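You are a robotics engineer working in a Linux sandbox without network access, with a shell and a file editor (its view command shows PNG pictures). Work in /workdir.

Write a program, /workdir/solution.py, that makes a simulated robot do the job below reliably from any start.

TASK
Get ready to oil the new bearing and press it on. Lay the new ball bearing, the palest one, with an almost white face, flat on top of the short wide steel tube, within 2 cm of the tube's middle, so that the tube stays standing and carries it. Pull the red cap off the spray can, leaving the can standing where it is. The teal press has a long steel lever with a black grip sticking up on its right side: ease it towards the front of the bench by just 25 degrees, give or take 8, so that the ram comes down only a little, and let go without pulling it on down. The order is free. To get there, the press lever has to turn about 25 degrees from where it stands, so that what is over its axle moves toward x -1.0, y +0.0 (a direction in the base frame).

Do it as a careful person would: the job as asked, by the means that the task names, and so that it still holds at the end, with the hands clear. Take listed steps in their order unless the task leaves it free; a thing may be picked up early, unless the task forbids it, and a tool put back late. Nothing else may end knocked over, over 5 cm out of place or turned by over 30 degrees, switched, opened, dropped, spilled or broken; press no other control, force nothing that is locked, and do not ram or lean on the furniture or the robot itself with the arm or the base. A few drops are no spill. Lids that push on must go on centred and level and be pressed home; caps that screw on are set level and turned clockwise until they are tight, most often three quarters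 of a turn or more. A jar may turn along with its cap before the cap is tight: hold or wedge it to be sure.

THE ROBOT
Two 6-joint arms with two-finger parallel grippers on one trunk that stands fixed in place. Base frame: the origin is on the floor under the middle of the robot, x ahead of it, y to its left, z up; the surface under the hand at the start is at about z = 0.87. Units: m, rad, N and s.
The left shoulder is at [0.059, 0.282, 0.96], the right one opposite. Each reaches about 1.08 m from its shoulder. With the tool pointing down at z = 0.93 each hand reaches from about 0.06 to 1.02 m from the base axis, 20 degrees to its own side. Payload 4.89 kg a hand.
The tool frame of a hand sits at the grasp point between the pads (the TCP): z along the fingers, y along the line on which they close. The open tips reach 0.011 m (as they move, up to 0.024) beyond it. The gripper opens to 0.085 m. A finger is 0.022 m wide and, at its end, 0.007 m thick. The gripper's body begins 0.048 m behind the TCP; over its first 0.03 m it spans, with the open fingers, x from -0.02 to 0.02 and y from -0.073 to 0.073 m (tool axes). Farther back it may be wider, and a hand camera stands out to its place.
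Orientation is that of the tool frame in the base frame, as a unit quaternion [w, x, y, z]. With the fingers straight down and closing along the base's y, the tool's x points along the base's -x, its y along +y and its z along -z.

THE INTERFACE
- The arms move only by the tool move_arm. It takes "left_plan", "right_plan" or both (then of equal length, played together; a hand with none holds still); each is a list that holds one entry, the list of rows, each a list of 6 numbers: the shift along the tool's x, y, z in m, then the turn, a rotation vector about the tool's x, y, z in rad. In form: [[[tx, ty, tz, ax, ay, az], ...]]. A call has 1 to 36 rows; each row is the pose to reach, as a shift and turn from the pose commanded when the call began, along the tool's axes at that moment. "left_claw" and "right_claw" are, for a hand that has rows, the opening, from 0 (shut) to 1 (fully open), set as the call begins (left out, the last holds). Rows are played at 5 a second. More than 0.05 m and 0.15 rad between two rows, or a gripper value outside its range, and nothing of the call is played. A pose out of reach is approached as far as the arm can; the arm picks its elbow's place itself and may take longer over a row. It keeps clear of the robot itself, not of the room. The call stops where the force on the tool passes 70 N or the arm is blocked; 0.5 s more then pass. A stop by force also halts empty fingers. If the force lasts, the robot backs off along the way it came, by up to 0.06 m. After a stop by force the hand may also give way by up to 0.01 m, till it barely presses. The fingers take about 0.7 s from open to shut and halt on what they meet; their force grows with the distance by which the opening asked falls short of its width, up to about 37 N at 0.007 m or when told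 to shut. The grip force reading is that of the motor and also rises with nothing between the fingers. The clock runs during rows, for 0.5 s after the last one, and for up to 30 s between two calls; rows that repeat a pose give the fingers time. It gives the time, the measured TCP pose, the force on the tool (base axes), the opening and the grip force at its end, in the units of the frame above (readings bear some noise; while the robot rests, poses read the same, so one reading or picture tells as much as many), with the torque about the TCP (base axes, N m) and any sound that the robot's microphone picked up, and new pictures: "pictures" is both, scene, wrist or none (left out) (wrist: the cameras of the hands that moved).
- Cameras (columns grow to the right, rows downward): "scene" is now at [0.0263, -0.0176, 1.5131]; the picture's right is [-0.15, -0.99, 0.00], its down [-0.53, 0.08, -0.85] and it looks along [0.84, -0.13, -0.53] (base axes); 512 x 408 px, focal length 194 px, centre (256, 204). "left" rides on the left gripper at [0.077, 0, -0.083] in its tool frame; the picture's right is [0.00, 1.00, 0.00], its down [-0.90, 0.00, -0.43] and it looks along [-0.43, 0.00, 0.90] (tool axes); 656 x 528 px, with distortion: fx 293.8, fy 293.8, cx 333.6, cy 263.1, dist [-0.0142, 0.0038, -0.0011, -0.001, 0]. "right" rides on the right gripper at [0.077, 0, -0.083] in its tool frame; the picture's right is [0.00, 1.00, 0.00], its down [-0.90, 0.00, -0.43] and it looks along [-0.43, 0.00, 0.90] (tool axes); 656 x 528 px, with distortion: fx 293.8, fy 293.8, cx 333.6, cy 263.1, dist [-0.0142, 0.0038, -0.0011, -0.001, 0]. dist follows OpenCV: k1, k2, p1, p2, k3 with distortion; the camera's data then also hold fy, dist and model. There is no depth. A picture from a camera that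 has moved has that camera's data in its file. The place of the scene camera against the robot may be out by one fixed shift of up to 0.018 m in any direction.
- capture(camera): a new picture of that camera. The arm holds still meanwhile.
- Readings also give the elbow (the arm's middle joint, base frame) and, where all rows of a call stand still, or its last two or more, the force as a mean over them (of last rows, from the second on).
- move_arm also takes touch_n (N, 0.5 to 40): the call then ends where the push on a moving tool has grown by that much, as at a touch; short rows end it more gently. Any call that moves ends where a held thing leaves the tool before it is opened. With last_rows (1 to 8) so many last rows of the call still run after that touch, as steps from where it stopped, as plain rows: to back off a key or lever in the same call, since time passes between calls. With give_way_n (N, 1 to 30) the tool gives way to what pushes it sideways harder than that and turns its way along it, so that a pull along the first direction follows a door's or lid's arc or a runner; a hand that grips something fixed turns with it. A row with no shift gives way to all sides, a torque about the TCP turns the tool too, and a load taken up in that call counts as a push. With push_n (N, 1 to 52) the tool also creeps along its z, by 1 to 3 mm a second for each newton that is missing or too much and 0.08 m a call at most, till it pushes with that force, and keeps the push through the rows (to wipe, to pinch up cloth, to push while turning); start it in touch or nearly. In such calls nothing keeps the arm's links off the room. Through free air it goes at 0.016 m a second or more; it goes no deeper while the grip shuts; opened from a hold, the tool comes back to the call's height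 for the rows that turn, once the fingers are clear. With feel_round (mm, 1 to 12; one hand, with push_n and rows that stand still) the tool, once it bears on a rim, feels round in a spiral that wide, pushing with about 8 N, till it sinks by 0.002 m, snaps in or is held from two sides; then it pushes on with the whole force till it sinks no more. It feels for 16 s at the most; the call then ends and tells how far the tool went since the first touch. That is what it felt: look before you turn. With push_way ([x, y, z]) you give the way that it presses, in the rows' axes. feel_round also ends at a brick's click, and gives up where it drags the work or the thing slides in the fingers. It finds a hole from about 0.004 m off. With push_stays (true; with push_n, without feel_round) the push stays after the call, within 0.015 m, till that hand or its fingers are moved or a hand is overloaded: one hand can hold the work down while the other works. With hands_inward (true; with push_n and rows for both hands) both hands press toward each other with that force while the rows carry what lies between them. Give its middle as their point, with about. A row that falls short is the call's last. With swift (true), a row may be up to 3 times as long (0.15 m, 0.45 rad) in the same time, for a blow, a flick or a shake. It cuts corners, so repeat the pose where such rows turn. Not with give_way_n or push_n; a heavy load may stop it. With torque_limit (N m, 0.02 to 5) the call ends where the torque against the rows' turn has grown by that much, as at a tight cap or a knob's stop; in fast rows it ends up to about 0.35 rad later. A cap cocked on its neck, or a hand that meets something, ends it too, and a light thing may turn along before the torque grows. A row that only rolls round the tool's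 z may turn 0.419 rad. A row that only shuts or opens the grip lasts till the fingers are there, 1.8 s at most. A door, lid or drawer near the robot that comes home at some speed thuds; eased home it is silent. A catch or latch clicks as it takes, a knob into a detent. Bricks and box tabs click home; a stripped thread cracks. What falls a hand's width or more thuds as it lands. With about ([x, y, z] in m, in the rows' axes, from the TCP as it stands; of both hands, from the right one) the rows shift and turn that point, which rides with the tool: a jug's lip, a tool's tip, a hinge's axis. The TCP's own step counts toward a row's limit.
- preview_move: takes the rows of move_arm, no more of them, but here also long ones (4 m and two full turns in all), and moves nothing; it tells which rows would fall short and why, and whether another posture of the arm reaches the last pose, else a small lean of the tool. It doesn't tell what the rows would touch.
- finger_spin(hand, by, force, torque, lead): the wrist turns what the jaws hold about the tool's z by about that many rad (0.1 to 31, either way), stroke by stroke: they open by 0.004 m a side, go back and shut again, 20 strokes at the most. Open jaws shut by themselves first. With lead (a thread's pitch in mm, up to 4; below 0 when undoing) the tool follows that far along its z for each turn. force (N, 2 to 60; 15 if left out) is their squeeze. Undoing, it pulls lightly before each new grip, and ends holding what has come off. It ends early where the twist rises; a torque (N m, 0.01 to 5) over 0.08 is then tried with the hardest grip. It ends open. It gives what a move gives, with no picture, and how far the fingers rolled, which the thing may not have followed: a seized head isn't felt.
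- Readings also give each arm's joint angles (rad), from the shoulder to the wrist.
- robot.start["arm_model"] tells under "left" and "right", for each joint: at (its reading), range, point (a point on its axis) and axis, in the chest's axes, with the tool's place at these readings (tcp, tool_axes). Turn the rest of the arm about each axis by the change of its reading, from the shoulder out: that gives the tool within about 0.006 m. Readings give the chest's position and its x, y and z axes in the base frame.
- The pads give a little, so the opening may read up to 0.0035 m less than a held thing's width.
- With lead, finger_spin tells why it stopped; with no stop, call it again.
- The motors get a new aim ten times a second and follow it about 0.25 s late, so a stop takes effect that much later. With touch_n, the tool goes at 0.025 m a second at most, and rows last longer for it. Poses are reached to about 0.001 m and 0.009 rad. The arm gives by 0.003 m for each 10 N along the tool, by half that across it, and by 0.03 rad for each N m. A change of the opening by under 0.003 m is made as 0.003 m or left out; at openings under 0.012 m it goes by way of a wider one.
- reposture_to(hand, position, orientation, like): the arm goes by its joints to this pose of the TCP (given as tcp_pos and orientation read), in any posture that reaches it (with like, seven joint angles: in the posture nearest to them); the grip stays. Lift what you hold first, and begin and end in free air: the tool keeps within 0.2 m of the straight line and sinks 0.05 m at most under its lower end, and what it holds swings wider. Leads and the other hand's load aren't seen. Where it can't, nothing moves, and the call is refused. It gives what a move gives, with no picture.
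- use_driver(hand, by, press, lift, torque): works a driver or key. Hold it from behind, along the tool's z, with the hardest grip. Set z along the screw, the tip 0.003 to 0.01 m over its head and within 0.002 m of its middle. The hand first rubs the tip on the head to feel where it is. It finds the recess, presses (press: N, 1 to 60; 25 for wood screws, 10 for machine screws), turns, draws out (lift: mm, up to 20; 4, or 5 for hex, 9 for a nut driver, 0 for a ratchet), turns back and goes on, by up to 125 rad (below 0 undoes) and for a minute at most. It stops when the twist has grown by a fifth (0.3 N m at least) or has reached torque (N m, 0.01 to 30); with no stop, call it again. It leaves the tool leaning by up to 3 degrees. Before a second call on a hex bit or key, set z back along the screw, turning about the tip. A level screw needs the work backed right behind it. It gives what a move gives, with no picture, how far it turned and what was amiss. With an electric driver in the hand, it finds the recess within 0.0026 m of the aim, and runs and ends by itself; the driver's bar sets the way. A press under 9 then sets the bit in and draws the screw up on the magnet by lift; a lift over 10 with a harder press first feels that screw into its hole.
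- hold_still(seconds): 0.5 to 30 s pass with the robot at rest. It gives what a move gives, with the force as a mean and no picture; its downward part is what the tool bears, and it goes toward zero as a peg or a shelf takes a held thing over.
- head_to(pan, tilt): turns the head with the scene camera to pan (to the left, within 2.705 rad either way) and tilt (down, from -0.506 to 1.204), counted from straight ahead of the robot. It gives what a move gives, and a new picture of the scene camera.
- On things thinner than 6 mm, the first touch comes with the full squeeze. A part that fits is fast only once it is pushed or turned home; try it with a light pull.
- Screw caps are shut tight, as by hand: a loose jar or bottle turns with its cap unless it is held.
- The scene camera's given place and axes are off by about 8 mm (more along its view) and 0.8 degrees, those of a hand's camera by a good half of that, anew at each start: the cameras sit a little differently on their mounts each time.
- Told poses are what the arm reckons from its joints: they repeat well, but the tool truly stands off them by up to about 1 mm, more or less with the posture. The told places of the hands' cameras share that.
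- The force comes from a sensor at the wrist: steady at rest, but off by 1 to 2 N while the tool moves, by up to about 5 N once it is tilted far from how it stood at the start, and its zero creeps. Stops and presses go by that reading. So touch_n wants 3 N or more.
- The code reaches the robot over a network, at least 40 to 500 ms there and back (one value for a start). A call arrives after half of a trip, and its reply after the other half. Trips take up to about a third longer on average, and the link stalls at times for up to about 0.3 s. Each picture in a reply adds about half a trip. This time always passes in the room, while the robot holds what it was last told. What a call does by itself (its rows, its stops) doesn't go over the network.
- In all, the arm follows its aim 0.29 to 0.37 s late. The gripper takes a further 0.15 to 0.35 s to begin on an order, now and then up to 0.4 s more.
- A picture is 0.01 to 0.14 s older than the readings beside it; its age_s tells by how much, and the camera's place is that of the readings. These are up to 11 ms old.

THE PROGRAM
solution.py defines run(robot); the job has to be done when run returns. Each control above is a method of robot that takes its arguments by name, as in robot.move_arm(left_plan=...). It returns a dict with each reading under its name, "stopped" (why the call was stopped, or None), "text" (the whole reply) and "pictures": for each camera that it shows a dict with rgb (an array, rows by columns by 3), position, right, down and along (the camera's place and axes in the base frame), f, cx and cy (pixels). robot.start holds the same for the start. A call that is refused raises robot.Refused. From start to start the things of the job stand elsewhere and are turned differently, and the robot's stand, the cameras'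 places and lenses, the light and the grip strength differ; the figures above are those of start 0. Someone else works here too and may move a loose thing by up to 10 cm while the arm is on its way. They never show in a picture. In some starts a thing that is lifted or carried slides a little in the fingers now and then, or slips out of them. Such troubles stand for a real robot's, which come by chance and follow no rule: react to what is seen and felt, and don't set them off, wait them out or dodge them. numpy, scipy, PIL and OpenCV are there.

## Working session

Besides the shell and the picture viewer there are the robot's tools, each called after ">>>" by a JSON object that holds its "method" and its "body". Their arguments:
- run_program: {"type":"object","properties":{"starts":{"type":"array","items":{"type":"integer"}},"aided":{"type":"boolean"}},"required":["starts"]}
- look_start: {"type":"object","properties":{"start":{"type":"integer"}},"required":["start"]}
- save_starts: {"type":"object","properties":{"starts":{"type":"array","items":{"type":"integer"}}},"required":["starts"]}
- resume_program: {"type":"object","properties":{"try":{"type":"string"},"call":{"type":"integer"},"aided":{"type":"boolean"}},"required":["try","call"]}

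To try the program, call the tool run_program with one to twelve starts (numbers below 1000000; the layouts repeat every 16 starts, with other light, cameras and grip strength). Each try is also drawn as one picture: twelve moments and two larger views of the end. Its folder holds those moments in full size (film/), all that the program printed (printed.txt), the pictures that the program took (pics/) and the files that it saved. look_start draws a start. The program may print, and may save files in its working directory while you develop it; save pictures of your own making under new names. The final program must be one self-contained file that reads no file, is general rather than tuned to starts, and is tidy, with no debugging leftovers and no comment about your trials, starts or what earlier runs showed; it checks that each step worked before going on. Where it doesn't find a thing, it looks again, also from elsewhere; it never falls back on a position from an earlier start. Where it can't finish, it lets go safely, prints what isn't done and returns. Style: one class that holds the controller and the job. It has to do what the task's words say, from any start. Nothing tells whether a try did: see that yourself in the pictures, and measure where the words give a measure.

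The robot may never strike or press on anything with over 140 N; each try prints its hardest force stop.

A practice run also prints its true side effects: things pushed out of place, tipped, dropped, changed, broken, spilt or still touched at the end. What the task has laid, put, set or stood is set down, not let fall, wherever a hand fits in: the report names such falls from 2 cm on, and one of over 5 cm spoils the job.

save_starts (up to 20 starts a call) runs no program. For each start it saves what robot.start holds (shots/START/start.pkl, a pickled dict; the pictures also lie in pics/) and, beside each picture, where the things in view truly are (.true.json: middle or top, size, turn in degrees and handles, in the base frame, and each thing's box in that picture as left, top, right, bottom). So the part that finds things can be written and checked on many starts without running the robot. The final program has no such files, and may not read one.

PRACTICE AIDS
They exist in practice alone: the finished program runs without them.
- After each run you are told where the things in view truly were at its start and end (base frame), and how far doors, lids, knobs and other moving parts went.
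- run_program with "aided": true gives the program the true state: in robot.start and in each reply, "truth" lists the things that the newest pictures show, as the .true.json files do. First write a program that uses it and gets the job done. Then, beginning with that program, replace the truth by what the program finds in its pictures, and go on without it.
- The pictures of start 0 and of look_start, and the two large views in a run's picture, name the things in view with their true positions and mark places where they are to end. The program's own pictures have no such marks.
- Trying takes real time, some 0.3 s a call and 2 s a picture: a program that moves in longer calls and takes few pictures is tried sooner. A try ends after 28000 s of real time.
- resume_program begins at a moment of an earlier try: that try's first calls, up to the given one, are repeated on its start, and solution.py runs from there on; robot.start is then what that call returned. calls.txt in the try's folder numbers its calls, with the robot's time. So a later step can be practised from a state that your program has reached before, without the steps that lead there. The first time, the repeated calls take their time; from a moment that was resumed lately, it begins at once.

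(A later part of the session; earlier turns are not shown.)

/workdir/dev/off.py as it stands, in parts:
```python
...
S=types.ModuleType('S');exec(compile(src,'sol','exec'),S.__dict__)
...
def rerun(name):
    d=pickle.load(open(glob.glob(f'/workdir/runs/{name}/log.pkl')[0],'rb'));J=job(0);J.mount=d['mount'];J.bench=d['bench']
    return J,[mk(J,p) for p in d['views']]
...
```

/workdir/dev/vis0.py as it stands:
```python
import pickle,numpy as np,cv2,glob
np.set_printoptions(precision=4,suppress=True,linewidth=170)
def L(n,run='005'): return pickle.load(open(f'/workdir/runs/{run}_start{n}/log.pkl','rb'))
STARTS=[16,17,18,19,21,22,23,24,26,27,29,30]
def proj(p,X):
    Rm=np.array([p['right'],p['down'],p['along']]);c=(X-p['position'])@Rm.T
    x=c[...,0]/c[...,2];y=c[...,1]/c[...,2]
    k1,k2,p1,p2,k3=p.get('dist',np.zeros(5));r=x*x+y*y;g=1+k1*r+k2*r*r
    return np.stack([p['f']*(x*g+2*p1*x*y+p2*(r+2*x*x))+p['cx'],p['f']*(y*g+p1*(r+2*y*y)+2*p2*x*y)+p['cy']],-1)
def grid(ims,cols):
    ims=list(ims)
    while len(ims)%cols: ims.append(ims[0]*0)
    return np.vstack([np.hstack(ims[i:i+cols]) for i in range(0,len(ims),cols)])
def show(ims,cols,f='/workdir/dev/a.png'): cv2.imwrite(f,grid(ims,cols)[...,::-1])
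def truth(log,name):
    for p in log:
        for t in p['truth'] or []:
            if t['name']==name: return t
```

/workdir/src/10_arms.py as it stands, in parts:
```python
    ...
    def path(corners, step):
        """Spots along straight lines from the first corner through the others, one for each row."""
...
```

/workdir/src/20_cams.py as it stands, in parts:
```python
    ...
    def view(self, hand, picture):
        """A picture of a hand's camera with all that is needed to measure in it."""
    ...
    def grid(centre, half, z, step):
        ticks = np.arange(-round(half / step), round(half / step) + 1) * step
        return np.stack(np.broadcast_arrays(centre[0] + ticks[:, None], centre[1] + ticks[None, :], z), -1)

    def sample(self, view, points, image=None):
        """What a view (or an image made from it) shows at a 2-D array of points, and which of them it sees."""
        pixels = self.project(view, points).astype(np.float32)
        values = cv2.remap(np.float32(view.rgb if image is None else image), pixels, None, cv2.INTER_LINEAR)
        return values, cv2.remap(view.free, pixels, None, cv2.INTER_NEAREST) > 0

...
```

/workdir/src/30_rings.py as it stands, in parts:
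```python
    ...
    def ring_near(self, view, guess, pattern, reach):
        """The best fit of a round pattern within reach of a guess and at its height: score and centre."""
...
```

```bash
cd /workdir && cat src/50_job.py; cat dev/dbg.py dev/off.py dev/t7.py
```

```text
    # ------------------------------------------------------------------ the job

    def run(self):
        steps = (("pulling the cap off the can", self.cap_is_off, self.pull_cap),
                 ("easing the press lever", self.lever_is_eased, self.ease_lever),
                 ("laying the bearing on the tube", self.bearing_is_laid, self.lay_bearing))
        ready = any(self.guarded(self.set_up_cameras) for _ in range(2))
        undone = [name for name, check, act in steps if not (ready and self.carry_out(check, act))]
        print("Not done: " + "; ".join(undone) if undone else "All three steps are done.")

    def carry_out(self, check, act):
        """Looks whether a step is done and works on it until it is, or the attempts are used up."""
        for attempt in range(ATTEMPTS + 1):
            if self.guarded(lambda: check() or (attempt < ATTEMPTS and act())):
                return True
        return False

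    def guarded(self, work):
        """Runs a piece of work and parks both hands after it, whatever came of it. Gives its result."""
        result = None
        for part in (work, lambda: self.withdraw("right"), lambda: self.withdraw("left")):
            try:
                result = part() or result
            except (RuntimeError, self.robot.Refused) as trouble:
                print(f"At {self.reading['time']:.0f} s: {trouble}.")
        return result

    def set_up_cameras(self):
        """Looks at the cloth from several sides with both hands to learn how their cameras sit."""
        sway = 0.03 * (len(self.views["left"]) > 1)
        for slant in SLANTS:
            self.move({hand: [self.aimed(np.r_[AREA[hand], self.bench], *slant, distance + sway)]
                       for hand, distance in zip(HANDS, (0.36, 0.42))})
            for hand in HANDS:
                self.views[hand].append(self.look(hand))
        self.bench = np.mean([self.calibrate(self.views[hand], np.add(AREA[hand], (0.04, 0))) for hand in HANDS]) - CLOTH
        return True

    def posts(self):
        """The things of the job that stand on the bench, as upright posts (x, y, top, radius)."""
        posts = []
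        if self.can is not None and self.cap_pulled:
            posts += [(*self.can[:2], self.can[2] - CAP_HEIGHT + 0.008, CAN_RADIUS),
                      (*self.can[:2], self.can[2] - CAN_HEIGHT + NOZZLE_HEIGHT, 0.016)]
        elif self.can is not None:
            posts.append((*self.can, CAN_RADIUS))
        if self.loose_cap is not None:
            posts.append((*self.loose_cap, CAN_RADIUS))
        return posts

    def tube_posts(self):
        return [] if self.tube is None else [(*self.tube, TUBE_RADIUS)]

    # ------------------------------------------------------------------ the cap

    def cap_is_off(self):
        lead = np.add(AREA["right"], (-0.1, 0)) if self.can is None else self.can
        for views, centre in self.search("right", lead, self.bench + CAN_HEIGHT / 2):
            tubes = self.rings(views, centre, 0.35, self.bench + TUBE_HEIGHT + CLOTH / 2, TUBE)
            if tubes:
                self.tube = tubes[0].top
            caps = self.rings(views, centre, 0.3, self.bench + CAN_HEIGHT + CLOTH / 2, CAP)
            if caps:
                self.can, self.cap_pulled, self.loose_cap = caps[0].top, False, None
                return False
            if self.cap_pulled:
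                caps = self.rings(views, centre, 0.35, self.bench + CAP_HEIGHT + CLOTH / 2, CAP)
                if caps:
                    self.loose_cap = caps[0].top
                return True
        raise RuntimeError("the spray can is not to be seen")

    def pull_cap(self):
        """The left hand holds the can from the side while the right pulls the cap off and stands it aside."""
        bare = self.bare_bench(self.views["right"], self.can, 0.33)
        yaw = self.hold_can() + 180
        on_cap = np.r_[self.can - 0.018 * UP, yaw, 0]
        way = self.way_for_cap(on_cap, *bare)
        self.go("right", self.shifted(on_cap, 0.05 * UP))
        if self.go("right", on_cap, touch_n=5):
            raise RuntimeError("the fingers met something on their way round the cap")
        self.grasp("right", 2 * CAN_RADIUS, "cap")
        at_rest = self.force("left")
        self.go("right", self.shifted(on_cap, 0.018 * UP), step=0.002)
        if self.force("left")[2] - at_rest[2] > 7:
            self.go("right", on_cap, step=0.003, touch_n=25)
            raise RuntimeError("the cap has not come loose")
        if abs(self.gap("right") - 2 * CAN_RADIUS) > 0.008:
            raise RuntimeError("the fingers slid off the cap")
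        self.carrying["right"], self.cap_pulled = self.gap("right"), True
        try:
            self.go("right", *way, step=0.02)
            self.set_down("right")
            self.loose_cap = self.place("right")[:3] + 0.018 * UP
        finally:
            self.feel("left", self.shifted(self.place("left"), -0.015 * UP), 3)

    def hold_can(self):
        """Takes the can with the left hand, watching it with the right camera on the way. Gives the hand's yaw."""
        def approach(yaw):
            back = -self.axes((yaw, 90))[:, 2]
            waist = self.can - (CAP_HEIGHT + 0.038) * UP
            return [np.r_[waist + distance * back + height * UP, yaw, 65]
                    for distance, height in ((0.18, 0.16), (0.12, 0.03), (0.07, 0), (0.005, 0))]

        def cost(yaw):
            room = self.clearance(self.path(approach(yaw), 0.02), self.tube_posts(), FULL_GAP)
            return abs(yaw + 110) / 10000 - min(room, 0.03)
        yaw = min(range(-135, -84, 5), key=cost)
        self.go("right", np.r_[self.can + 0.1 * UP, yaw + 180, 0])
        for stage in range(4):
            self.can = self.confirm(self.look("right"), CAP, self.can, 0.03 if stage < 2 else 0.01)
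            if self.go("left", approach(yaw)[stage], **({"touch_n": 5} if stage == 3 else {})):
                raise RuntimeError("the fingers met something on their way round the can")
        self.grasp("left", 2 * CAN_RADIUS, "can")
        self.can = self.confirm(self.look("right"), CAP, self.can, 0.01)
        return yaw

    def way_for_cap(self, on_cap, points, wood, flat):
        """Spots that take the cap up off the can and down to just over a free, level place."""
        places = points[::10, ::10].reshape(-1, 3)[:, :2]
        level = np.maximum(self.room(points, wood)(places), self.room(points, flat & ~wood)(places))
        away = np.linalg.norm(places - self.can[:2], axis=1)
        cost = away + 6 * np.maximum(0.085 - self.room(points, wood | flat)(places), 0) + 6 * np.maximum(0.045 - level, 0)
        if self.tube is not None:
            cost += 4 * np.maximum(0.15 - np.linalg.norm(places - self.tube[:2], axis=1), 0)
        centres, radii = self.balls(self.place("left"), self.gap("left"))
        posts = self.tube_posts() + [(x, y, z + r, r + 0.02) for (x, y, z), r in zip(centres, radii)]
        posts.append((*self.can[:2], self.can[2] - CAN_HEIGHT + NOZZLE_HEIGHT, CAN_RADIUS))
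        lifted = self.shifted(on_cap, 0.055 * UP)
        for number in np.argsort(np.where(away > 0.13, cost, np.inf))[:400]:
            aside = self.shifted(lifted, np.r_[places[number] - lifted[:2], 0] * 0.125 / away[number])
            over = np.r_[places[number], self.bench + CAP_HEIGHT + 0.01, on_cap[3:]]
            descent = self.path([aside, over, self.shifted(over, -0.028 * UP)], 0.02)
            if self.clearance(descent, posts, FULL_GAP, CAN_RADIUS + 0.01) > 0.015:
                return lifted, aside, over
        raise RuntimeError("there is no free place for the cap")

    # ------------------------------------------------------------------ the lever

    def find_press(self):
        views = []
        for yaw in (0, -35, 35):
            views += self.look_from("right", [(0.5, y, self.bench + 0.43, yaw, 55) for y in (-0.5, -0.22)])
            column = self.teal_column(views)
            if column is not None:
                return column
        raise RuntimeError("the press is not to be seen")

    def lever_lean(self):
        return np.arctan2(*(self.grip - self.axle)[[0, 2]])

    def lever_is_eased(self):
        guess = self.find_press() + (self.bench + GRIP_HEIGHT) * UP if self.grip is None else self.grip
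        views = []
        for yaws, distance in (((8, 32), 0.33), ((44, 20), 0.4), ((-5, -20), 0.4)):
            views += self.look_from("right", [self.aimed(guess, yaw, 72, distance) for yaw in yaws])
            found = self.grip_in(views, guess)
            if found:
                break
        else:
            raise RuntimeError("the lever's grip is not to be seen")
        self.grip, lean = found
        if self.axle is None:
            self.axle = self.grip - LEVER_LENGTH * np.array([np.sin(lean), 0, np.cos(lean)])
            self.lever_goal = lean - LEVER_TURN
        return abs(self.lever_lean() - self.lever_goal) < np.radians(4)

    def ease_lever(self):
        """Takes the grip from the front and leads it along its arc."""
        at_grip = np.r_[self.grip, 0, 90]
        self.go("right", self.shifted(at_grip, (-0.16, 0, 0)), right_claw=0.7)
        self.go("right", self.shifted(at_grip, (-0.05, 0, 0)))
        if self.go("right", at_grip, touch_n=8):
            raise RuntimeError("the fingers met something on their way round the lever's grip")
        self.grasp("right", 2 * GRIP_RADIUS, "lever's grip")
        leans = np.linspace(self.lever_lean(), self.lever_goal, 6)[1:]
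        arc = [self.axle + LEVER_LENGTH * np.array([np.sin(lean), 0, np.cos(lean)]) for lean in leans]
        self.go("right", *[np.r_[point, 0, 90] for point in arc], step=0.006)
        self.grip = arc[-1]
        self.fingers("right", 0.065)

    # ------------------------------------------------------------------ the bearing

    def bearing_is_laid(self):
        lead = AREA["right"] if self.tube is None else self.tube
        for views, centre in self.search("left", lead, self.bench + TUBE_HEIGHT):
            height = self.bench + TUBE_HEIGHT + CLOTH / 2
            if self.tube is not None:
                for bearing in self.rings(views, self.tube, 0.06, self.tube[2] + BEARING_HEIGHT, BEARING):
                    if np.linalg.norm(bearing.top - BEARING_HEIGHT * UP - self.tube) < 0.015:
                        return True
            tubes = self.rings(views, centre, 0.3, height, TUBE)
            if tubes:
                self.tube = tubes[0].top
                return False
        raise RuntimeError("the wide tube is not to be seen")

    def find_new_bearing(self):
        """The top of the palest bearing on the bench."""
        for tries, (views, centre) in enumerate(self.search("left", self.bearing_lead, self.bench)):
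            found = self.rings(views, centre, 0.25, self.bench + BEARING_HEIGHT + CLOTH / 2, BEARING)
            if self.old_bearings:
                found = [ring for ring in found
                         if all(np.linalg.norm(ring.top - old) > 0.02 for old in self.old_bearings)]
            elif len(found) < 2 and tries < 2:
                continue
            if found:
                shades = [self.paleness(views, ring.top) for ring in found]
                lead = [min(np.nansum(shade - other) for other in shades) for shade in shades]
                palest = found.pop(int(np.argmax(lead)))
                self.old_bearings += [ring.top for ring in found]
                self.bearing_lead = palest.top
                return palest.top
        raise RuntimeError("the new bearing is not to be seen")

    def pick_bearing(self, top):
        """Takes the bearing by its outer ring, as low as the fingers can go."""
        points, wood, flat = self.bare_bench(self.views["left"], top, 0.12)
        room = self.room(points, wood | flat | (np.linalg.norm((points - top)[..., :2], axis=2) < 0.027))

        def cost(yaw):
            spot = np.r_[top + 0.01 * UP, yaw, 0]
            tips, shoulders = (room(top + np.outer((-y, y), self.axes(spot)[:, 1])).min() for y in (0.034, 0.062))
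            free = self.clearance(spot[None], self.posts() + self.tube_posts(), PICK_GAP)
            return abs(yaw - 20) / 30000 - min(tips, 0.018) - 0.3 * min(shoulders, 0.025) - 5 * min(free, 0.02)
        yaw = min(range(-90, 151, 15), key=cost)
        self.go("left", np.r_[top[:2], self.bench + OVERHEAD, yaw, 0], settle=0, left_claw=PICK_GAP / FULL_GAP)
        for height, reach in ((0.09, 0.02), (0.035, 0.008)):
            self.go("left", np.r_[top + height * UP, yaw, 0])
            top = self.confirm(self.look("left"), BEARING, top, reach)
        ground = np.r_[top + (PICK_REACH - BEARING_HEIGHT) * UP, yaw, 0]
        self.go("left", self.shifted(ground, 0.018 * UP), settle=1)
        self.feel("left", self.shifted(ground, -0.008 * UP), 4)
        if self.place("left")[2] > ground[2] + 0.004:
            raise RuntimeError("a finger came down on something beside the bearing")
        self.go("left", np.r_[top[:2], self.place("left")[2] + 0.0035, yaw, 0], settle=1)
        self.grasp("left", 2 * BEARING_RADIUS, "bearing")
        self.carrying["left"] = self.gap("left")

    def bearing_in_hand(self, view):
        """Where the middle of the held bearing's lower face is from the TCP. Hides the bearing in the view."""
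        position, axes = view.tool
        fits = [self.ring_near(view, position - depth * UP, BEARING, 0.01) for depth in np.arange(0.01, 0.023, 0.002)]
        score, top = max(fits, key=lambda fit: fit[0])
        if score < 0.5:
            raise RuntimeError("the bearing does not lie level in the fingers")
        turn = np.linspace(0, 2 * np.pi, 16)
        rim = (BEARING_RADIUS + 0.002) * np.stack([np.cos(turn), np.sin(turn), 0 * turn], -1)
        self.hide(view, np.r_[top + rim - position, top + rim - BEARING_HEIGHT * UP - position] @ axes)
        return top - BEARING_HEIGHT * UP - position

    def way_to_tube(self, room):
        """Spots that take the bearing, low and round the can, to a place beside the tube from where that is seen."""
        here, posts, level = self.place("left"), self.posts(), self.tube[2] + 0.055
        here[2] = level

        def squeeze(paths):
            return 30 * np.maximum(0.03 - self.clearance(paths, posts, PICK_GAP, BEARING_RADIUS), 0)
        xs = np.arange(min(self.tube[0], 0.28), max(here[0], self.tube[0]) + 0.02, 0.03)
        ys = np.arange(min(here[1], self.tube[1]) - 0.12, max(here[1], self.tube[1]) + 0.02, 0.03)
        options = []
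        for yaw in range(-90, 166, 15):
            over = np.r_[self.tube[:2], level, yaw, 0]
            for offset in ((-0.05, 0, 0), (0, 0.06, 0), (0, -0.06, 0)):
                beside = self.shifted(over, self.axes(over) @ offset)
                effort = abs(yaw - here[3]) / 1000 + 2 * squeeze(self.path([beside, over, self.shifted(over, -0.02 * UP)], 0.02))
                vias = np.array([(x, y, level, yaw, 0) for x in xs for y in ys])
                shares = np.linspace(0, 1, 12)[:, None]
                legs = np.concatenate([here + (vias - here)[:, None] * shares, beside + (vias - beside)[:, None] * shares], 1)
                length = np.linalg.norm((vias - here)[:, :2], axis=1) + np.linalg.norm((vias - beside)[:, :2], axis=1)
                costs = effort + length + squeeze(legs) + 40 * length * np.maximum(0.04 - room(legs), 0).mean(1)
                options.append((costs.min(), [here, vias[costs.argmin()], beside]))
                high = (self.bench + OVERHEAD - level) * UP
                options.append((effort + 1.2, [self.shifted(here, high), self.shifted(beside, high), beside]))
        return min(options, key=lambda option: option[0])[1]

    def lay_bearing(self):
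        tube_views = self.views["left"]
        top = self.find_new_bearing()
        points, wood, flat = self.bare_bench(tube_views + self.views["left"], (top + self.tube) / 2, 0.42)
        self.pick_bearing(top)
        try:
            for _ in range(3):
                self.go("left", *self.way_to_tube(self.room(points, wood | flat)), step=0.025)
                view, expected = self.look("left"), self.tube
                hang = self.bearing_in_hand(view)
                self.tube = self.confirm(view, TUBE, self.tube, 0.13)
                if np.linalg.norm(self.tube - expected) < 0.012:
                    break
            else:
                raise RuntimeError("the tube does not stay where it is")
            resting = np.r_[self.tube - hang, self.place("left")[3], 0]
            self.go("left", self.shifted(resting, 0.015 * UP), step=0.015)
            if not self.feel("left", self.shifted(resting, -0.01 * UP), 3):
                raise RuntimeError("the bearing did not come to rest on the tube")
            self.release("left")
        finally:
            self.bearing_lead = self.place("left")[:3]


def run(robot):
    BenchJob(robot).run()


import pickle as _pk, builtins as _bi, traceback as _tb
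_LOG = open('log.txt', 'w', buffering=1)
_V = []
def _f(a):
    with np.printoptions(precision=4, suppress=True, linewidth=200):
        if isinstance(a, SimpleNamespace):
            return a.name if hasattr(a, 'name') else f'view{getattr(a, "n", "")}' if hasattr(a, 'rgb') else _f(list(vars(a).values()))
        if isinstance(a, (list, tuple)): return '[' + ' '.join(map(_f, a)) + ']'
        if isinstance(a, np.ndarray): return str(a) if a.size < 12 else f'arr{a.shape}'
        if isinstance(a, (float, np.floating)): return f'{a:.4f}'
        return str(a)
def _wrap(name):
    old = getattr(BenchJob, name)
    def new(self, *a, **k):
        try: r = old(self, *a, **k)
        except Exception as e:
            _bi.print(f'{self.reading["time"]:.1f}', name, _f(a), 'RAISED', repr(e), file=_LOG); raise
        _bi.print(f'{self.reading["time"]:.1f}', name, _f(a), '->', _f(r), file=_LOG); return r
    setattr(BenchJob, name, new)
for _n in 'calibrate rings confirm paleness teal_column grip_in way_for_cap way_to_tube bearing_in_hand cap_is_off lever_is_eased bearing_is_laid find_new_bearing hold_can'.split():
    _wrap(_n)
_view = BenchJob.view
def _newview(self, hand, picture):
    v = _view(self, hand, picture); v.n = len(_V)
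    _V.append(dict(picture, cam=hand, tool=v.tool, gap=v.gap, t=self.reading['time'], n=v.n))
    _bi.print(f'   view{v.n} {hand}', file=_LOG)
    return v
BenchJob.view = _newview
class _Spy:
    def __init__(s, r): s.r = r; s.start = r.start; s.Refused = r.Refused
    def __getattr__(s, n): return getattr(s.r, n)
    def move_arm(s, **k):
        r = s.r.move_arm(**k)
        for h in HANDS:
            if h + '_plan' in k:
                _bi.print(f'{r["time"]:.1f} {h[0]} n{len(k[h + "_plan"][0])}', {a: b for a, b in k.items() if 'plan' not in a} or '', r[h + '_tcp_pos'], 'F', r['left_ft_force'], r['right_ft_force'], 'gap', r[h + '_finger_gap'], r[h + '_grip_force'],
                          r['stopped'] or '', [l for l in r['text'].split('\n') if 'heard' in l] or '', file=_LOG)
        if r['stopped']: _bi.print('   TEXT', r['text'][:260].replace('\n', ' | '), file=_LOG)
        return r
def run(robot):
    job = BenchJob(_Spy(robot))
    try: job.run()
    except Exception: _tb.print_exc(file=_LOG); print(_tb.format_exc()[-300:])
    _pk.dump(dict(views=_V, mount=job.mount, bench=job.bench), open('log.pkl', 'wb'))
import sys,glob,types,pickle,time,json
import numpy as np,cv2
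from scipy.spatial.transform import Rotation as Rot
np.set_printoptions(precision=4,suppress=True,linewidth=170)
src=''.join(open(f).read() for f in sorted(glob.glob('/workdir/src/*.py')))
S=types.ModuleType('S');exec(compile(src,'sol','exec'),S.__dict__)
from vis0 import L,STARTS,show,truth,grid
class Fake:
    Refused=ValueError
    def __init__(s,n=0): s.start=pickle.load(open(f'/workdir/shots/{n%16}/start.pkl','rb'))
def job(n=0): return S.BenchJob(Fake(n))
def mk(J,p):
    J.pose=lambda h:p['tool'];J.gap=lambda h:p.get('gap',.085)
    v=J.view(p['cam'],p);v.tag=p.get('tag');del J.pose,J.gap
    return v
def ready(n):
    J=job(n);C=pickle.load(open('/workdir/dev/cal.pkl','rb'))
    for h in('left','right'): J.mount[h]=C[n,h]
    log=L(n);return J,[mk(J,p) for p in log if p['cam']!='scene'],log
def rerun(name):
    d=pickle.load(open(glob.glob(f'/workdir/runs/{name}/log.pkl')[0],'rb'));J=job(0);J.mount=d['mount'];J.bench=d['bench']
    return J,[mk(J,p) for p in d['views']]
def sel(V,cam,*tags): return [v for v in V if v.hand==cam and v.tag in tags]
def layout(i):
    T={}
    for c in('scene','left','right'):
        for t in json.load(open(f'/workdir/shots/{i%16}/pics/000_{c}.true.json'))['things']: T[t['name']]=t
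    return T
from off import *
for i in range(16):
    T=layout(i);J=job(i)
    try: J.can=np.r_[T['penetrating oil can']['centre'][:2],1.046];J.tube=np.r_[T['wide drift tube']['centre'][:2],.91];b=T['new bearing']['centre']
    except KeyError as e: print(i,e);continue
    J.cap_pulled=True;J.place=lambda h:np.r_[b[:2],.9,15,0]
    t=time.time();w=J.way_to_tube();over=np.r_[J.tube[:2],.935,w[-1][3:]]
    print(i,J.can[:2],J.tube[:2],'via',w[1].round(2),'end',(w[2][:2]-J.tube[:2]).round(2),'clr %.3f %.3f'%(J.clearance(J.path(w,.01),J.posts(),.055,.0175),J.clearance(J.path([w[-1],over],.01),J.posts(),.055,.0175)),round(time.time()-t,1))
```

```bash
cd /workdir && ls runs | tail -20; grep -n -B6 -A12 "TEXT" runs/007_start36/log.txt | cut -c1-330 | sed -n 1,60p
```

```text
005_start24
005_start26
005_start27
005_start29
005_start30
006_start32
006_start34
006_start46
007_start33
007_start35
007_start36
007_start37
007_start38
007_start39
007_start40
007_start41
007_start42
007_start43
007_start44
007_start45
45-63.2 way_for_cap [[ 0.4381  0.1122  1.0278 70.      0.    ] arr(441, 441, 3) arr(441, 441) arr(441, 441)] -> [[ 0.4381  0.1122  1.0828 70.      0.    ] [ 0.438  -0.0128  1.0828 70.      0.    ] [ 0.438  -0.0234  0.9265 70.      0.    ]]
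46-66.0 r n4  [0.4381, 0.1121, 1.0773] F [-7.3, 2.2, 2.4] [-0.4, -0.9, -0.2] gap 0.0851 0.0  
47-69.4 r n4 {'touch_n': 5} [0.4376, 0.1124, 1.0283] F [-7.1, 1.6, 1.1] [-0.6, 0.0, -0.7] gap 0.0851 0.0  
48-71.8 r n1 {'right_claw': 0.0} [0.4383, 0.112, 1.0288] F [-8.3, 2.2, 0.3] [0.1, -0.3, -1.0] gap 0.0649 35.3  
49-75.1 r n11  [0.4374, 0.1124, 1.0454] F [-8.3, 1.5, 2.6] [-1.1, -0.9, -0.8] gap 0.0649 35.9  ['heard: pop']
50-78.4 r n19  [0.4384, -0.0155, 1.0432] F [-8.1, 1.6, 3.0] [-0.1, -1.3, -0.5] gap 0.0363 2.2 stopped in row 12 (right hand): the held thing left the tool; the commanded pose is now the measured one ['heard: thud']
51:   TEXT time: 78.4 | left_tcp_pos: [0.4401, 0.1167, 0.9623] | left_orientation: [0.309, 0.691, 0.485, -0.439] | left_ft_force: [-8.1, 1.6, 3.0] | left_moment: [-0.03, -0.5, 1.08] | left_finger_gap: 0.0651 | left_grip_force: 35.2 | left_joint angles: [-0.082, 0.159, 0.0, 2.1, 1.532,
52-79.8 l n6 {'touch_n': 3} [0.4401, 0.1167, 0.9623] F [-7.5, 1.7, 0.8] [-0.2, -1.0, -0.1] gap 0.0651 35.6 stopped in row 2 (left hand): the force on the tool changed by as much as was asked; the commanded pose now lies on the row's line, as far along as the tool got 
53:   TEXT time: 79.8 | left_tcp_pos: [0.4401, 0.1167, 0.9623] | left_orientation: [0.309, 0.691, 0.484, -0.439] | left_ft_force: [-7.5, 1.7, 0.8] | left_moment: [-0.05, -0.44, 1.05] | left_finger_gap: 0.0651 | left_grip_force: 35.6 | left_joint angles: [-0.082, 0.159, 0.0, 2.1, 1.532
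54-81.7 r n1 {'right_claw': 0.22352941176470587} [0.4384, -0.0155, 1.0432] F [-7.9, 1.9, 0.4] [0.0, -0.8, -0.4] gap 0.0189 0.0  
55-86.2 r n17  [0.4206, -0.5203, 1.2199] F [-8.6, 2.7, 0.7] [-0.5, -0.2, -0.2] gap 0.0189 0.1  
56-88.3 r n1 {'right_claw': 1.0} [0.421, -0.5201, 1.2198] F [-8.1, 1.8, 0.4] [-0.4, 0.2, 0.0] gap 0.0849 0.0  
57-90.1 l n1 {'left_claw': 0.9894117647058823} [0.4401, 0.1168, 0.9622] F [-7.7, 1.6, 0.4] [-0.3, 0.0, -0.2] gap 0.0849 0.0  
58-96.6 l n27  [0.4201, 0.4993, 1.2201] F [-0.1, -1.1, -0.4] [-0.4, -0.3, -0.5] gap 0.0849 0.1  
59-101.1 r n17  [0.3932, 0.0494, 1.2058] F [-0.1, -0.6, -0.3] [-0.7, -0.7, -0.2] gap 0.0849 0.1  
60-   view16 right
61-105.2 r n11  [0.4951, 0.1121, 1.2121] F [-0.1, -0.8, 0.2] [-0.1, -1.0, -0.3] gap 0.0849 0.0  
62-   view17 right
63-109.2 r n11  [0.3942, 0.1754, 1.208] F [-0.2, -0.7, -0.2] [0.4, -0.7, 0.0] gap 0.0849 0.1  
64-   view18 right
65-109.2 rings [[view16 view17 view18] [0.4381 0.1122 0.9585] 0.3500 0.9140 tube] -> [[[ 0.2854 -0.0691  0.9116] 0.8838]]
--
118-207.9 confirm [view31 bearing [0.5896 0.3708 0.8871] 0.0200] -> [0.5895 0.3712 0.8871]
119-210.7 l n4  [0.59, 0.371, 0.9221] F [-0.4, -0.9, 0.0] [-0.8, -0.1, -0.3] gap 0.0547 0.1  
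120-   view32 left
121-210.7 confirm [view32 bearing [0.5895 0.3712 0.8871] 0.0080] -> [0.5897 0.3712 0.8871]
122-213.0 l n2  [0.5899, 0.3712, 0.915] F [0.1, -0.5, -0.2] [-0.9, 0.1, -0.4] gap 0.0547 0.0  
123-215.7 l n9 {'touch_n': 4} [0.5897, 0.3717, 0.8972] F [-0.9, 0.1, 1.3] [-0.6, -0.1, -0.4] gap 0.0547 0.1 stopped in row 8 (left hand): the force on the tool changed by as much as was asked; the commanded pose now lies on the row's line, as far along as the tool got 
124:   TEXT time: 215.7 | left_tcp_pos: [0.5897, 0.3717, 0.8972] | left_orientation: [-0.003, -0.133, 0.991, 0.001] | left_ft_force: [-0.9, 0.1, 1.3] | left_moment: [0.05, -0.1, 0.01] | left_finger_gap: 0.0547 | left_grip_force: 0.1 | left_joint angles: [-0.162, 0.239, 0.0, 1.969, 2.20
125-217.2 l n2  [0.5894, 0.3716, 0.9003] F [-0.6, -0.9, -0.3] [-0.7, 0.2, 0.0] gap 0.0547 0.2  
126-219.8 l n1 {'left_claw': 0.0} [0.5894, 0.3716, 0.9005] F [-0.7, -1.3, 0.2] [-0.9, 0.2, -0.2] gap 0.0347 35.6  
127-219.8 way_to_tube [<function BenchJob.room.<locals>.at at 0x7f767733eca0>] -> [[ 0.5894  0.3716  0.9657 14.8183  0.2272] [ 0.37    0.3189  0.9657 15.      0.    ] [ 0.2692 -0.0132  0.9657 15.      0.    ]]
128-227.5 l n29  [0.2682, -0.0128, 0.9659] F [0.8, -0.6, -0.6] [-0.9, -0.1, -0.9] gap 0.0347 35.2  
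129-   view33 left
130-227.5 bearing_in_hand [view33] -> [ 0.0015  0.0011 -0.025 ]
131-227.5 confirm [view33 tube [ 0.2848 -0.0711  0.9107] 0.1300] -> [ 0.285  -0.0708  0.9107]
132-231.1 l n7  [0.2835, -0.0722, 0.951] F [0.1, -0.4, -0.9] [-1.0, 0.2, -0.8] gap 0.0347 35.5  
133-233.8 l n9 {'touch_n': 3} [0.2842, -0.0718, 0.9335] F [0.1, 0.2, 0.9] [-0.7, -0.1, -0.5] gap 0.0347 35.1 stopped in row 9 (left hand): the force on the tool changed by as much as was asked; the commanded pose now lies on the row's line, as far along as the tool got 
134:   TEXT time: 233.8 | left_tcp_pos: [0.2842, -0.0718, 0.9335] | left_orientation: [0.0, -0.129, 0.992, 0.003] | left_ft_force: [0.1, 0.2, 0.9] | left_moment: [-0.04, 0.03, 0.0] | left_finger_gap: 0.0347 | left_grip_force: 35.1 | left_joint angles: [0.894, 0.208, 0.0, 1.899, 2.101, 
135-235.5 l n1 {'left_claw': 0.6317647058823529} [0.2842, -0.0718, 0.9335] F [0.1, -0.1, 0.6] [-0.8, 0.3, -0.8] gap 0.0536 0.0  
136-241.0 l n22  [0.4168, 0.5012, 1.2192] F [0.2, -1.4, -0.2] [-0.8, 0.1, -0.4] gap 0.0536 0.0  
137-242.9 l n1 {'left_claw': 1.0} [0.417, 0.501, 1.2188] F [0.3, -1.4, -0.1] [-0.3, 0.1, -0.5] gap 0.0851 0.1  
138-247.8 l n19  [0.2533, -0.1335, 1.1589] F [0.3, -0.6, -0.8] [-1.0, 0.2, -0.2] gap 0.0851 0.0  
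139-   view34 left
140-251.9 l n11  [0.3574, -0.0702, 1.1642] F [-1.2, 0.5, 1.6] [-0.9, -0.7, -0.2] gap 0.0851 0.0  
141-   view35 left
142-255.9 l n11  [0.2559, -0.0078, 1.1593] F [0.7, -0.4, -0.6] [-0.9, -0.3, -0.9] gap 0.0851 0.1  
143-   view36 left
144-255.9 rings [[view34 view35 view36] [ 0.285  -0.0708  0.9107] 0.0600 0.9217 bearing] -> [[[ 0.2835 -0.071   0.9208] 0.8866]]
145-255.9 bearing_is_laid [] -> True
146-260.9 l n14  [0.4193, 0.5003, 1.2209] F [0.1, -0.2, 0.5] [-0.8, -0.7, -0.6] gap 0.0851 0.1  
```

```bash
cd /workdir && cat runs/007_start33/printed.txt | cut -c1-400 | head -30; grep -n "way_for_cap" -A16 runs/007_start33/log.txt | cut -c1-260; cat dev/kin.py | head -60
```

```text
At 62 s: what the right hand carried has slipped out.
All three steps are done.
45:47.4 way_for_cap [[ 0.3479  0.095   1.027  70.      0.    ] arr(441, 441, 3) arr(441, 441) arr(441, 441)] -> [[ 0.3479  0.095   1.082  70.      0.    ] [ 0.423 -0.005  1.082 70.     0.   ] [ 0.4382 -0.0252  0.9266 70.      0.    ]]
46-49.0 r n4  [0.3479, 0.0945, 1.0768] F [0.1, -5.6, 3.7] [0.3, -0.1, -0.4] gap 0.0851 0.1  
47-52.1 r n4 {'touch_n': 5} [0.348, 0.0952, 1.027] F [0.4, -5.7, 4.0] [0.1, 0.1, -0.6] gap 0.0851 0.1  
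48-54.0 r n1 {'right_claw': 0.0} [0.348, 0.0951, 1.0273] F [0.1, -5.6, 3.9] [-0.2, -0.2, 0.0] gap 0.0646 43.6  
49-56.8 r n11  [0.3481, 0.0953, 1.0443] F [0.3, -5.2, 4.0] [-0.1, 0.2, -1.0] gap 0.0646 43.2  ['heard: pop']
50-61.3 r n19  [0.4376, -0.0263, 0.9282] F [-0.3, -5.3, 3.8] [-0.4, -0.2, -0.3] gap 0.057 41.6  
51-62.3 l n6 {'touch_n': 3} [0.3496, 0.1, 0.9604] F [0.1, -5.9, 3.9] [-0.1, -0.5, -0.4] gap 0.0656 43.4 stopped in row 2 (left hand): the force on the tool changed by as much as was asked; the commanded pose now lies on the row's line, as far along as the tool
52-   TEXT time: 62.3 | left_tcp_pos: [0.3496, 0.1, 0.9604] | left_orientation: [0.308, 0.691, 0.484, -0.44] | left_ft_force: [0.1, -5.9, 3.9] | left_moment: [0.74, -0.11, -0.15] | left_finger_gap: 0.0656 | left_grip_force: 43.4 | left_joint angles: [-0.056, -
53-63.5 r n1 {'right_claw': 0.8941176470588235} [0.4376, -0.0263, 0.9283] F [-0.1, -5.5, 4.1] [-0.6, -0.4, -0.3] gap 0.0755 0.1  
54-68.2 r n20  [0.4197, -0.5194, 1.2209] F [0.4, -4.5, 4.0] [-0.5, 0.0, -0.6] gap 0.0755 0.1  
55-69.5 r n1 {'right_claw': 1.0} [0.4199, -0.5195, 1.2206] F [0.4, -5.4, 3.8] [-0.5, 0.1, -0.6] gap 0.0851 0.0  
56-70.9 l n1 {'left_claw': 0.9952941176470589} [0.3496, 0.0993, 0.9604] F [-0.1, -5.5, 3.8] [-0.3, 0.1, -0.7] gap 0.0848 0.1  
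57-76.8 l n26  [0.4212, 0.5006, 1.2196] F [-0.2, -0.1, 0.1] [0.0, -0.3, -0.5] gap 0.0848 0.1  
58-80.8 r n17  [0.3024, 0.0307, 1.2062] F [-0.1, -0.2, -0.6] [0.5, -0.3, 0.2] gap 0.0851 0.1  
59-   view16 right
60-83.8 r n11  [0.4054, 0.0957, 1.2121] F [0.2, -0.3, -0.1] [-1.0, 0.2, -2.1] gap 0.0851 0.0  
61-   view17 right
import pickle, numpy as np
from scipy.spatial.transform import Rotation as Rot
def quat(q): return Rot.from_quat([q[1],q[2],q[3],q[0]]).as_matrix()
def load(i): return pickle.load(open(f'/workdir/shots/{i}/start.pkl','rb'))
def fk(m,q,chest=np.array([0,0,.96])):
    R=np.eye(3);t=np.zeros(3);pts=[];axs=[]
    for j in range(7):
        p=np.array(m['point'][j]);a=np.array(m['axis'][j],float)
        pts.append(R@p+t+chest);axs.append(R@a)
        if a.any():
            Rj=Rot.from_rotvec(a/np.linalg.norm(a)*(q[j]-m['at'][j])).as_matrix()
            t=t+R@(p-Rj@p);R=R@Rj
    return R@np.array(m['tcp'])+t+chest,R@np.array(m['tool_axes']).T,np.array(pts),np.array(axs)
def ik(m,p,R,q0):
    q=np.array(q0,float);rg=np.array(m['range'])
    for _ in range(150):
        pp,RR,pts,axs=fk(m,q)
        e=np.r_[p-pp,.3*Rot.from_matrix(R@RR.T).as_rotvec()]
        if np.linalg.norm(e)<2e-4:return q
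        J=np.vstack([np.cross(axs,pp-pts).T,.3*axs.T])
        d=J.T@np.linalg.solve(J@J.T+1e-4*np.eye(6),e)
        q=np.clip(q+d*min(1,.3/np.abs(d).max()),rg[:,0],rg[:,1])
    return None
def aim(z,xh):
    z=np.array(z,float);z/=np.linalg.norm(z);x=np.array(xh,float);x-=z*(x@z);x/=np.linalg.norm(x)
    return np.c_[x,np.cross(z,x),z]
if __name__=='__main__':
    np.set_printoptions(precision=3,suppress=True,linewidth=150)
    for i in range(16):
        s=load(i);o=[]
        for h in('left','right'):
            R=quat(s[h+'_orientation']);p=s['pictures'][h]
            o+=[R.T@(p['position']-s[h+'_tcp_pos']),R.T@p['along'],p['cx'],p['cy']]
        print(i,*o)
    s=load(0);m=s['arm_model']['right']
    for P in([.962,-.428,1.505],[.912,-.478,1.505],[.82,-.428,1.52],[.7,-.428,1.5]):
      for pitch in(-20,0,20):
        for xh in([0,0,-1],[0,0,1],[0,.17,1],[0,-.17,1]):
            a=np.radians(pitch);R=aim([np.cos(a),0,np.sin(a)],xh)
            sols=set()
            for seed in([0,.3,0,.8,2.6,1.57,0],[0,.3,0,.8,2.6,1.57,2.8],[0,.3,0,.8,2.6,1.57,-2.8],[0,.3,0,.8,-.5,-1.57,0]):
                q=ik(m,np.array(P),R,seed)
                if q is not None: sols.add(tuple(q.round(2).tolist()))
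            print(P,pitch,xh,sols)
```

```bash
cd /workdir && ls runs/007_start33 runs/007_start33/film; ls runs | grep -v start; grep -n "RAISED\|find_new_bearing\|confirm \[view[0-9]* bearing" runs/007_start40/log.txt | cut -c1-220; cat dev/summ.py; cat dev/vis0.py
```

```text
runs/007_start33:
calls.txt
film
film.png
log.pkl
log.txt
pics
printed.txt
solution.py

runs/007_start33/film:
00_0s.png
01_13s.png
02_33s.png
03_45s.png
04_61s.png
05_84s.png
06_99s.png
07_120s.png
08_139s.png
09_162s.png
10_192s.png
11_206s.png
114:167.7 find_new_bearing [] -> [0.5885 0.4189 0.8874]
118:175.5 confirm [view31 bearing [0.5885 0.4189 0.8874] 0.0200] -> [0.5889 0.4194 0.8874]
121:177.4 confirm [view32 bearing [0.5889 0.4194 0.8874] 0.0080] -> [0.5891 0.4196 0.8874]
151:229.2 find_new_bearing [] -> [0.494  0.0607 0.886 ]
155:237.1 confirm [view39 bearing [0.494  0.0607 0.886 ] 0.0200] -> [0.4933 0.0608 0.886 ]
158:238.9 confirm [view40 bearing [0.4933 0.0608 0.886 ] 0.0080] -> [0.4938 0.0614 0.886 ]
188:289.9 find_new_bearing [] -> [0.4891 0.0459 0.8856]
192:298.5 confirm [view47 bearing [0.4891 0.0459 0.8856] 0.0200] -> [0.4889 0.0464 0.8856]
195:300.4 confirm [view48 bearing [0.4889 0.0464 0.8856] 0.0080] -> [0.4887 0.0463 0.8856]
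225:348.9 find_new_bearing [] -> [0.4908 0.0447 0.8855]
229:357.4 confirm [view55 bearing [0.4908 0.0447 0.8855] 0.0200] -> [0.4905 0.0451 0.8855]
232:359.3 confirm [view56 bearing [0.4905 0.0451 0.8855] 0.0080] RAISED RuntimeError('the bearing is no longer where it was')
252:388.5 find_new_bearing [] -> [0.4909 0.0445 0.8858]
256:397.5 confirm [view63 bearing [0.4909 0.0445 0.8858] 0.0200] -> [0.4904 0.045  0.8858]
259:399.3 confirm [view64 bearing [0.4904 0.045  0.8858] 0.0080] -> [0.4902 0.045  0.8858]
import json,pickle,sys
import numpy as np
for i in map(int,sys.argv[1:]):
    s=pickle.load(open(f'shots/{i}/start.pkl','rb'))
    th={}
    for c in ['scene','left','right']:
        for t in json.load(open(f'shots/{i}/pics/000_{c}.true.json'))['things']:
            th.setdefault(t['name'],t)
    print('==',i,s['left_tcp_pos'],s['right_tcp_pos'],s['head pan, tilt'],s['chest position'], [ (c,s['pictures'][c]['f']) for c in s['pictures']])
    for n,t in th.items():
        if n in('new bearing','wide drift tube','penetrating oil can','lid','narrow drift tube','safety goggles'):
            print('  ',n,t['centre'],t['size'],t['foot_top_z'],t['yaw'],t['tilt'])
        elif n=='press lever': print('  ',n,t['handles'],t['pivot'],t['axis'],t['now'])
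    print('   others',[n for n in th if n not in ('new bearing','wide drift tube','penetrating oil can','lid','narrow drift tube','safety goggles','press lever')])
import pickle,numpy as np,cv2,glob
np.set_printoptions(precision=4,suppress=True,linewidth=170)
def L(n,run='005'): return pickle.load(open(f'/workdir/runs/{run}_start{n}/log.pkl','rb'))
STARTS=[16,17,18,19,21,22,23,24,26,27,29,30]
def proj(p,X):
    Rm=np.array([p['right'],p['down'],p['along']]);c=(X-p['position'])@Rm.T
    x=c[...,0]/c[...,2];y=c[...,1]/c[...,2]
    k1,k2,p1,p2,k3=p.get('dist',np.zeros(5));r=x*x+y*y;g=1+k1*r+k2*r*r
    return np.stack([p['f']*(x*g+2*p1*x*y+p2*(r+2*x*x))+p['cx'],p['f']*(y*g+p1*(r+2*y*y)+2*p2*x*y)+p['cy']],-1)
def grid(ims,cols):
    ims=list(ims)
    while len(ims)%cols: ims.append(ims[0]*0)
    return np.vstack([np.hstack(ims[i:i+cols]) for i in range(0,len(ims),cols)])
def show(ims,cols,f='/workdir/dev/a.png'): cv2.imwrite(f,grid(ims,cols)[...,::-1])
def truth(log,name):
    for p in log:
        for t in p['truth'] or []:
            if t['name']==name: return t
```

```bash
cd /workdir/dev && cat > u1.py <<'E'
from off import *
J,V=rerun('007_start40')
for n,g in((48,[.4889,.0464,.8856]),(56,[.4905,.0451,.8855]),(64,[.4904,.045,.8858]),(32,[0.5889,0.4194,0.8874])):
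    print(n,J.ring_near(V[n],np.array(g),S.BEARING,.011))
J2,V2=rerun('007_start36')
show([np.uint8(V[n].rgb) for n in (56,64)]+[np.uint8(V2[n].rgb) for n in (17,33)],2)
E
python u1.py
```

```text
48 (np.float32(0.6626566), array([0.4887, 0.0463, 0.8856]))
56 (np.float32(0.6263738), array([0.4903, 0.0453, 0.8855]))
64 (np.float32(0.6365543), array([0.4902, 0.045 , 0.8858]))
32 (np.float32(0.73104966), array([0.5892, 0.4197, 0.8874]))
```

View /workdir/dev/a.png

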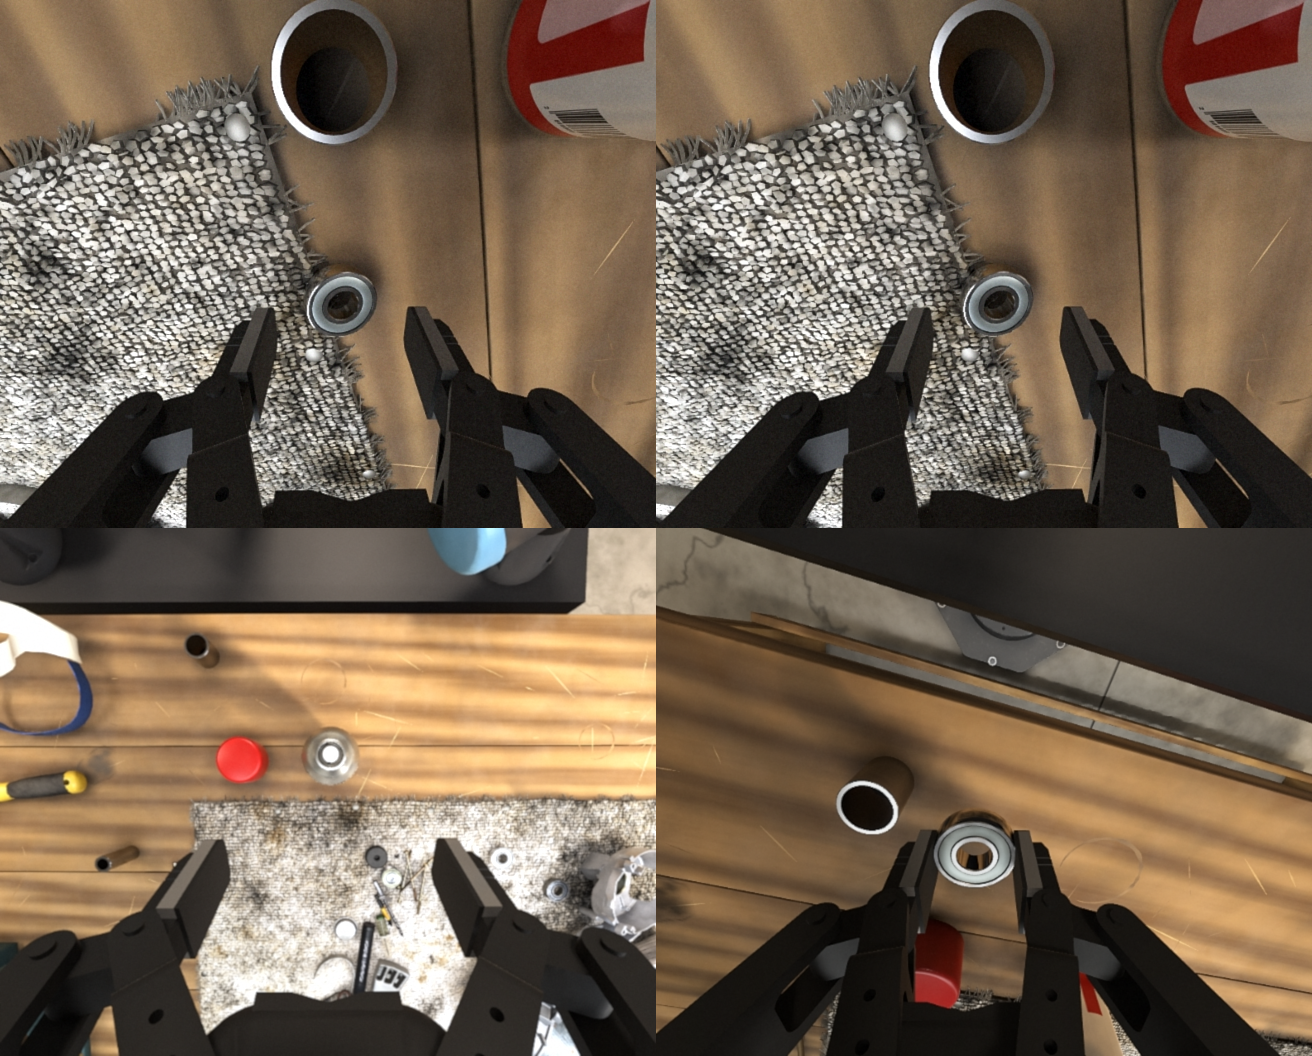

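View /workdir/runs/007_start33/film/04_61s.png

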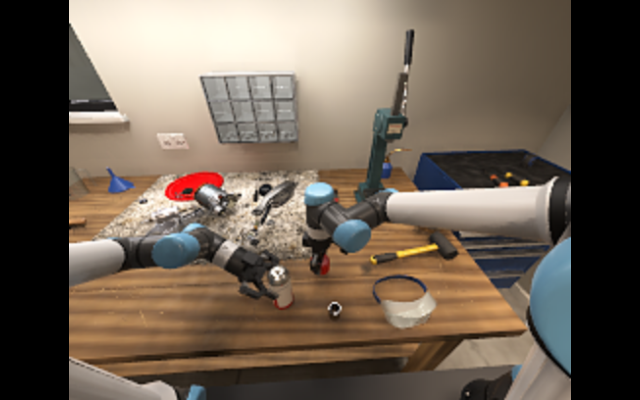

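```bash
cd /workdir/dev && cat > u2.py <<'E'
from off import *
import re,os
ims=[];D={}
for r in sorted(glob.glob('/workdir/runs/00[67]_start*')):
    name=os.path.basename(r);txt=open(r+'/log.txt').read()
    m=re.findall(r'rings \[\[view(\d+) view(\d+) view(\d+)\] \[([^\]]*)\] 0.3500 0.9\d+ cap\]',txt)
    if not m: continue
    J,V=rerun(name);vs=[V[int(k)] for k in m[0][:3]];c=np.array(m[0][3].split(),float);c[2]=1.031
    D[name]=(J.mount,J.bench,vs,c)
    for v in vs[:2]:
        ims.append(np.uint8(J.sample(v,J.grid(c,.04,c[2],.0004))[0]))
pickle.dump(D,open('nozzle.pkl','wb'))
show(ims,7)
E
python u2.py
```

```text
(no output)
```

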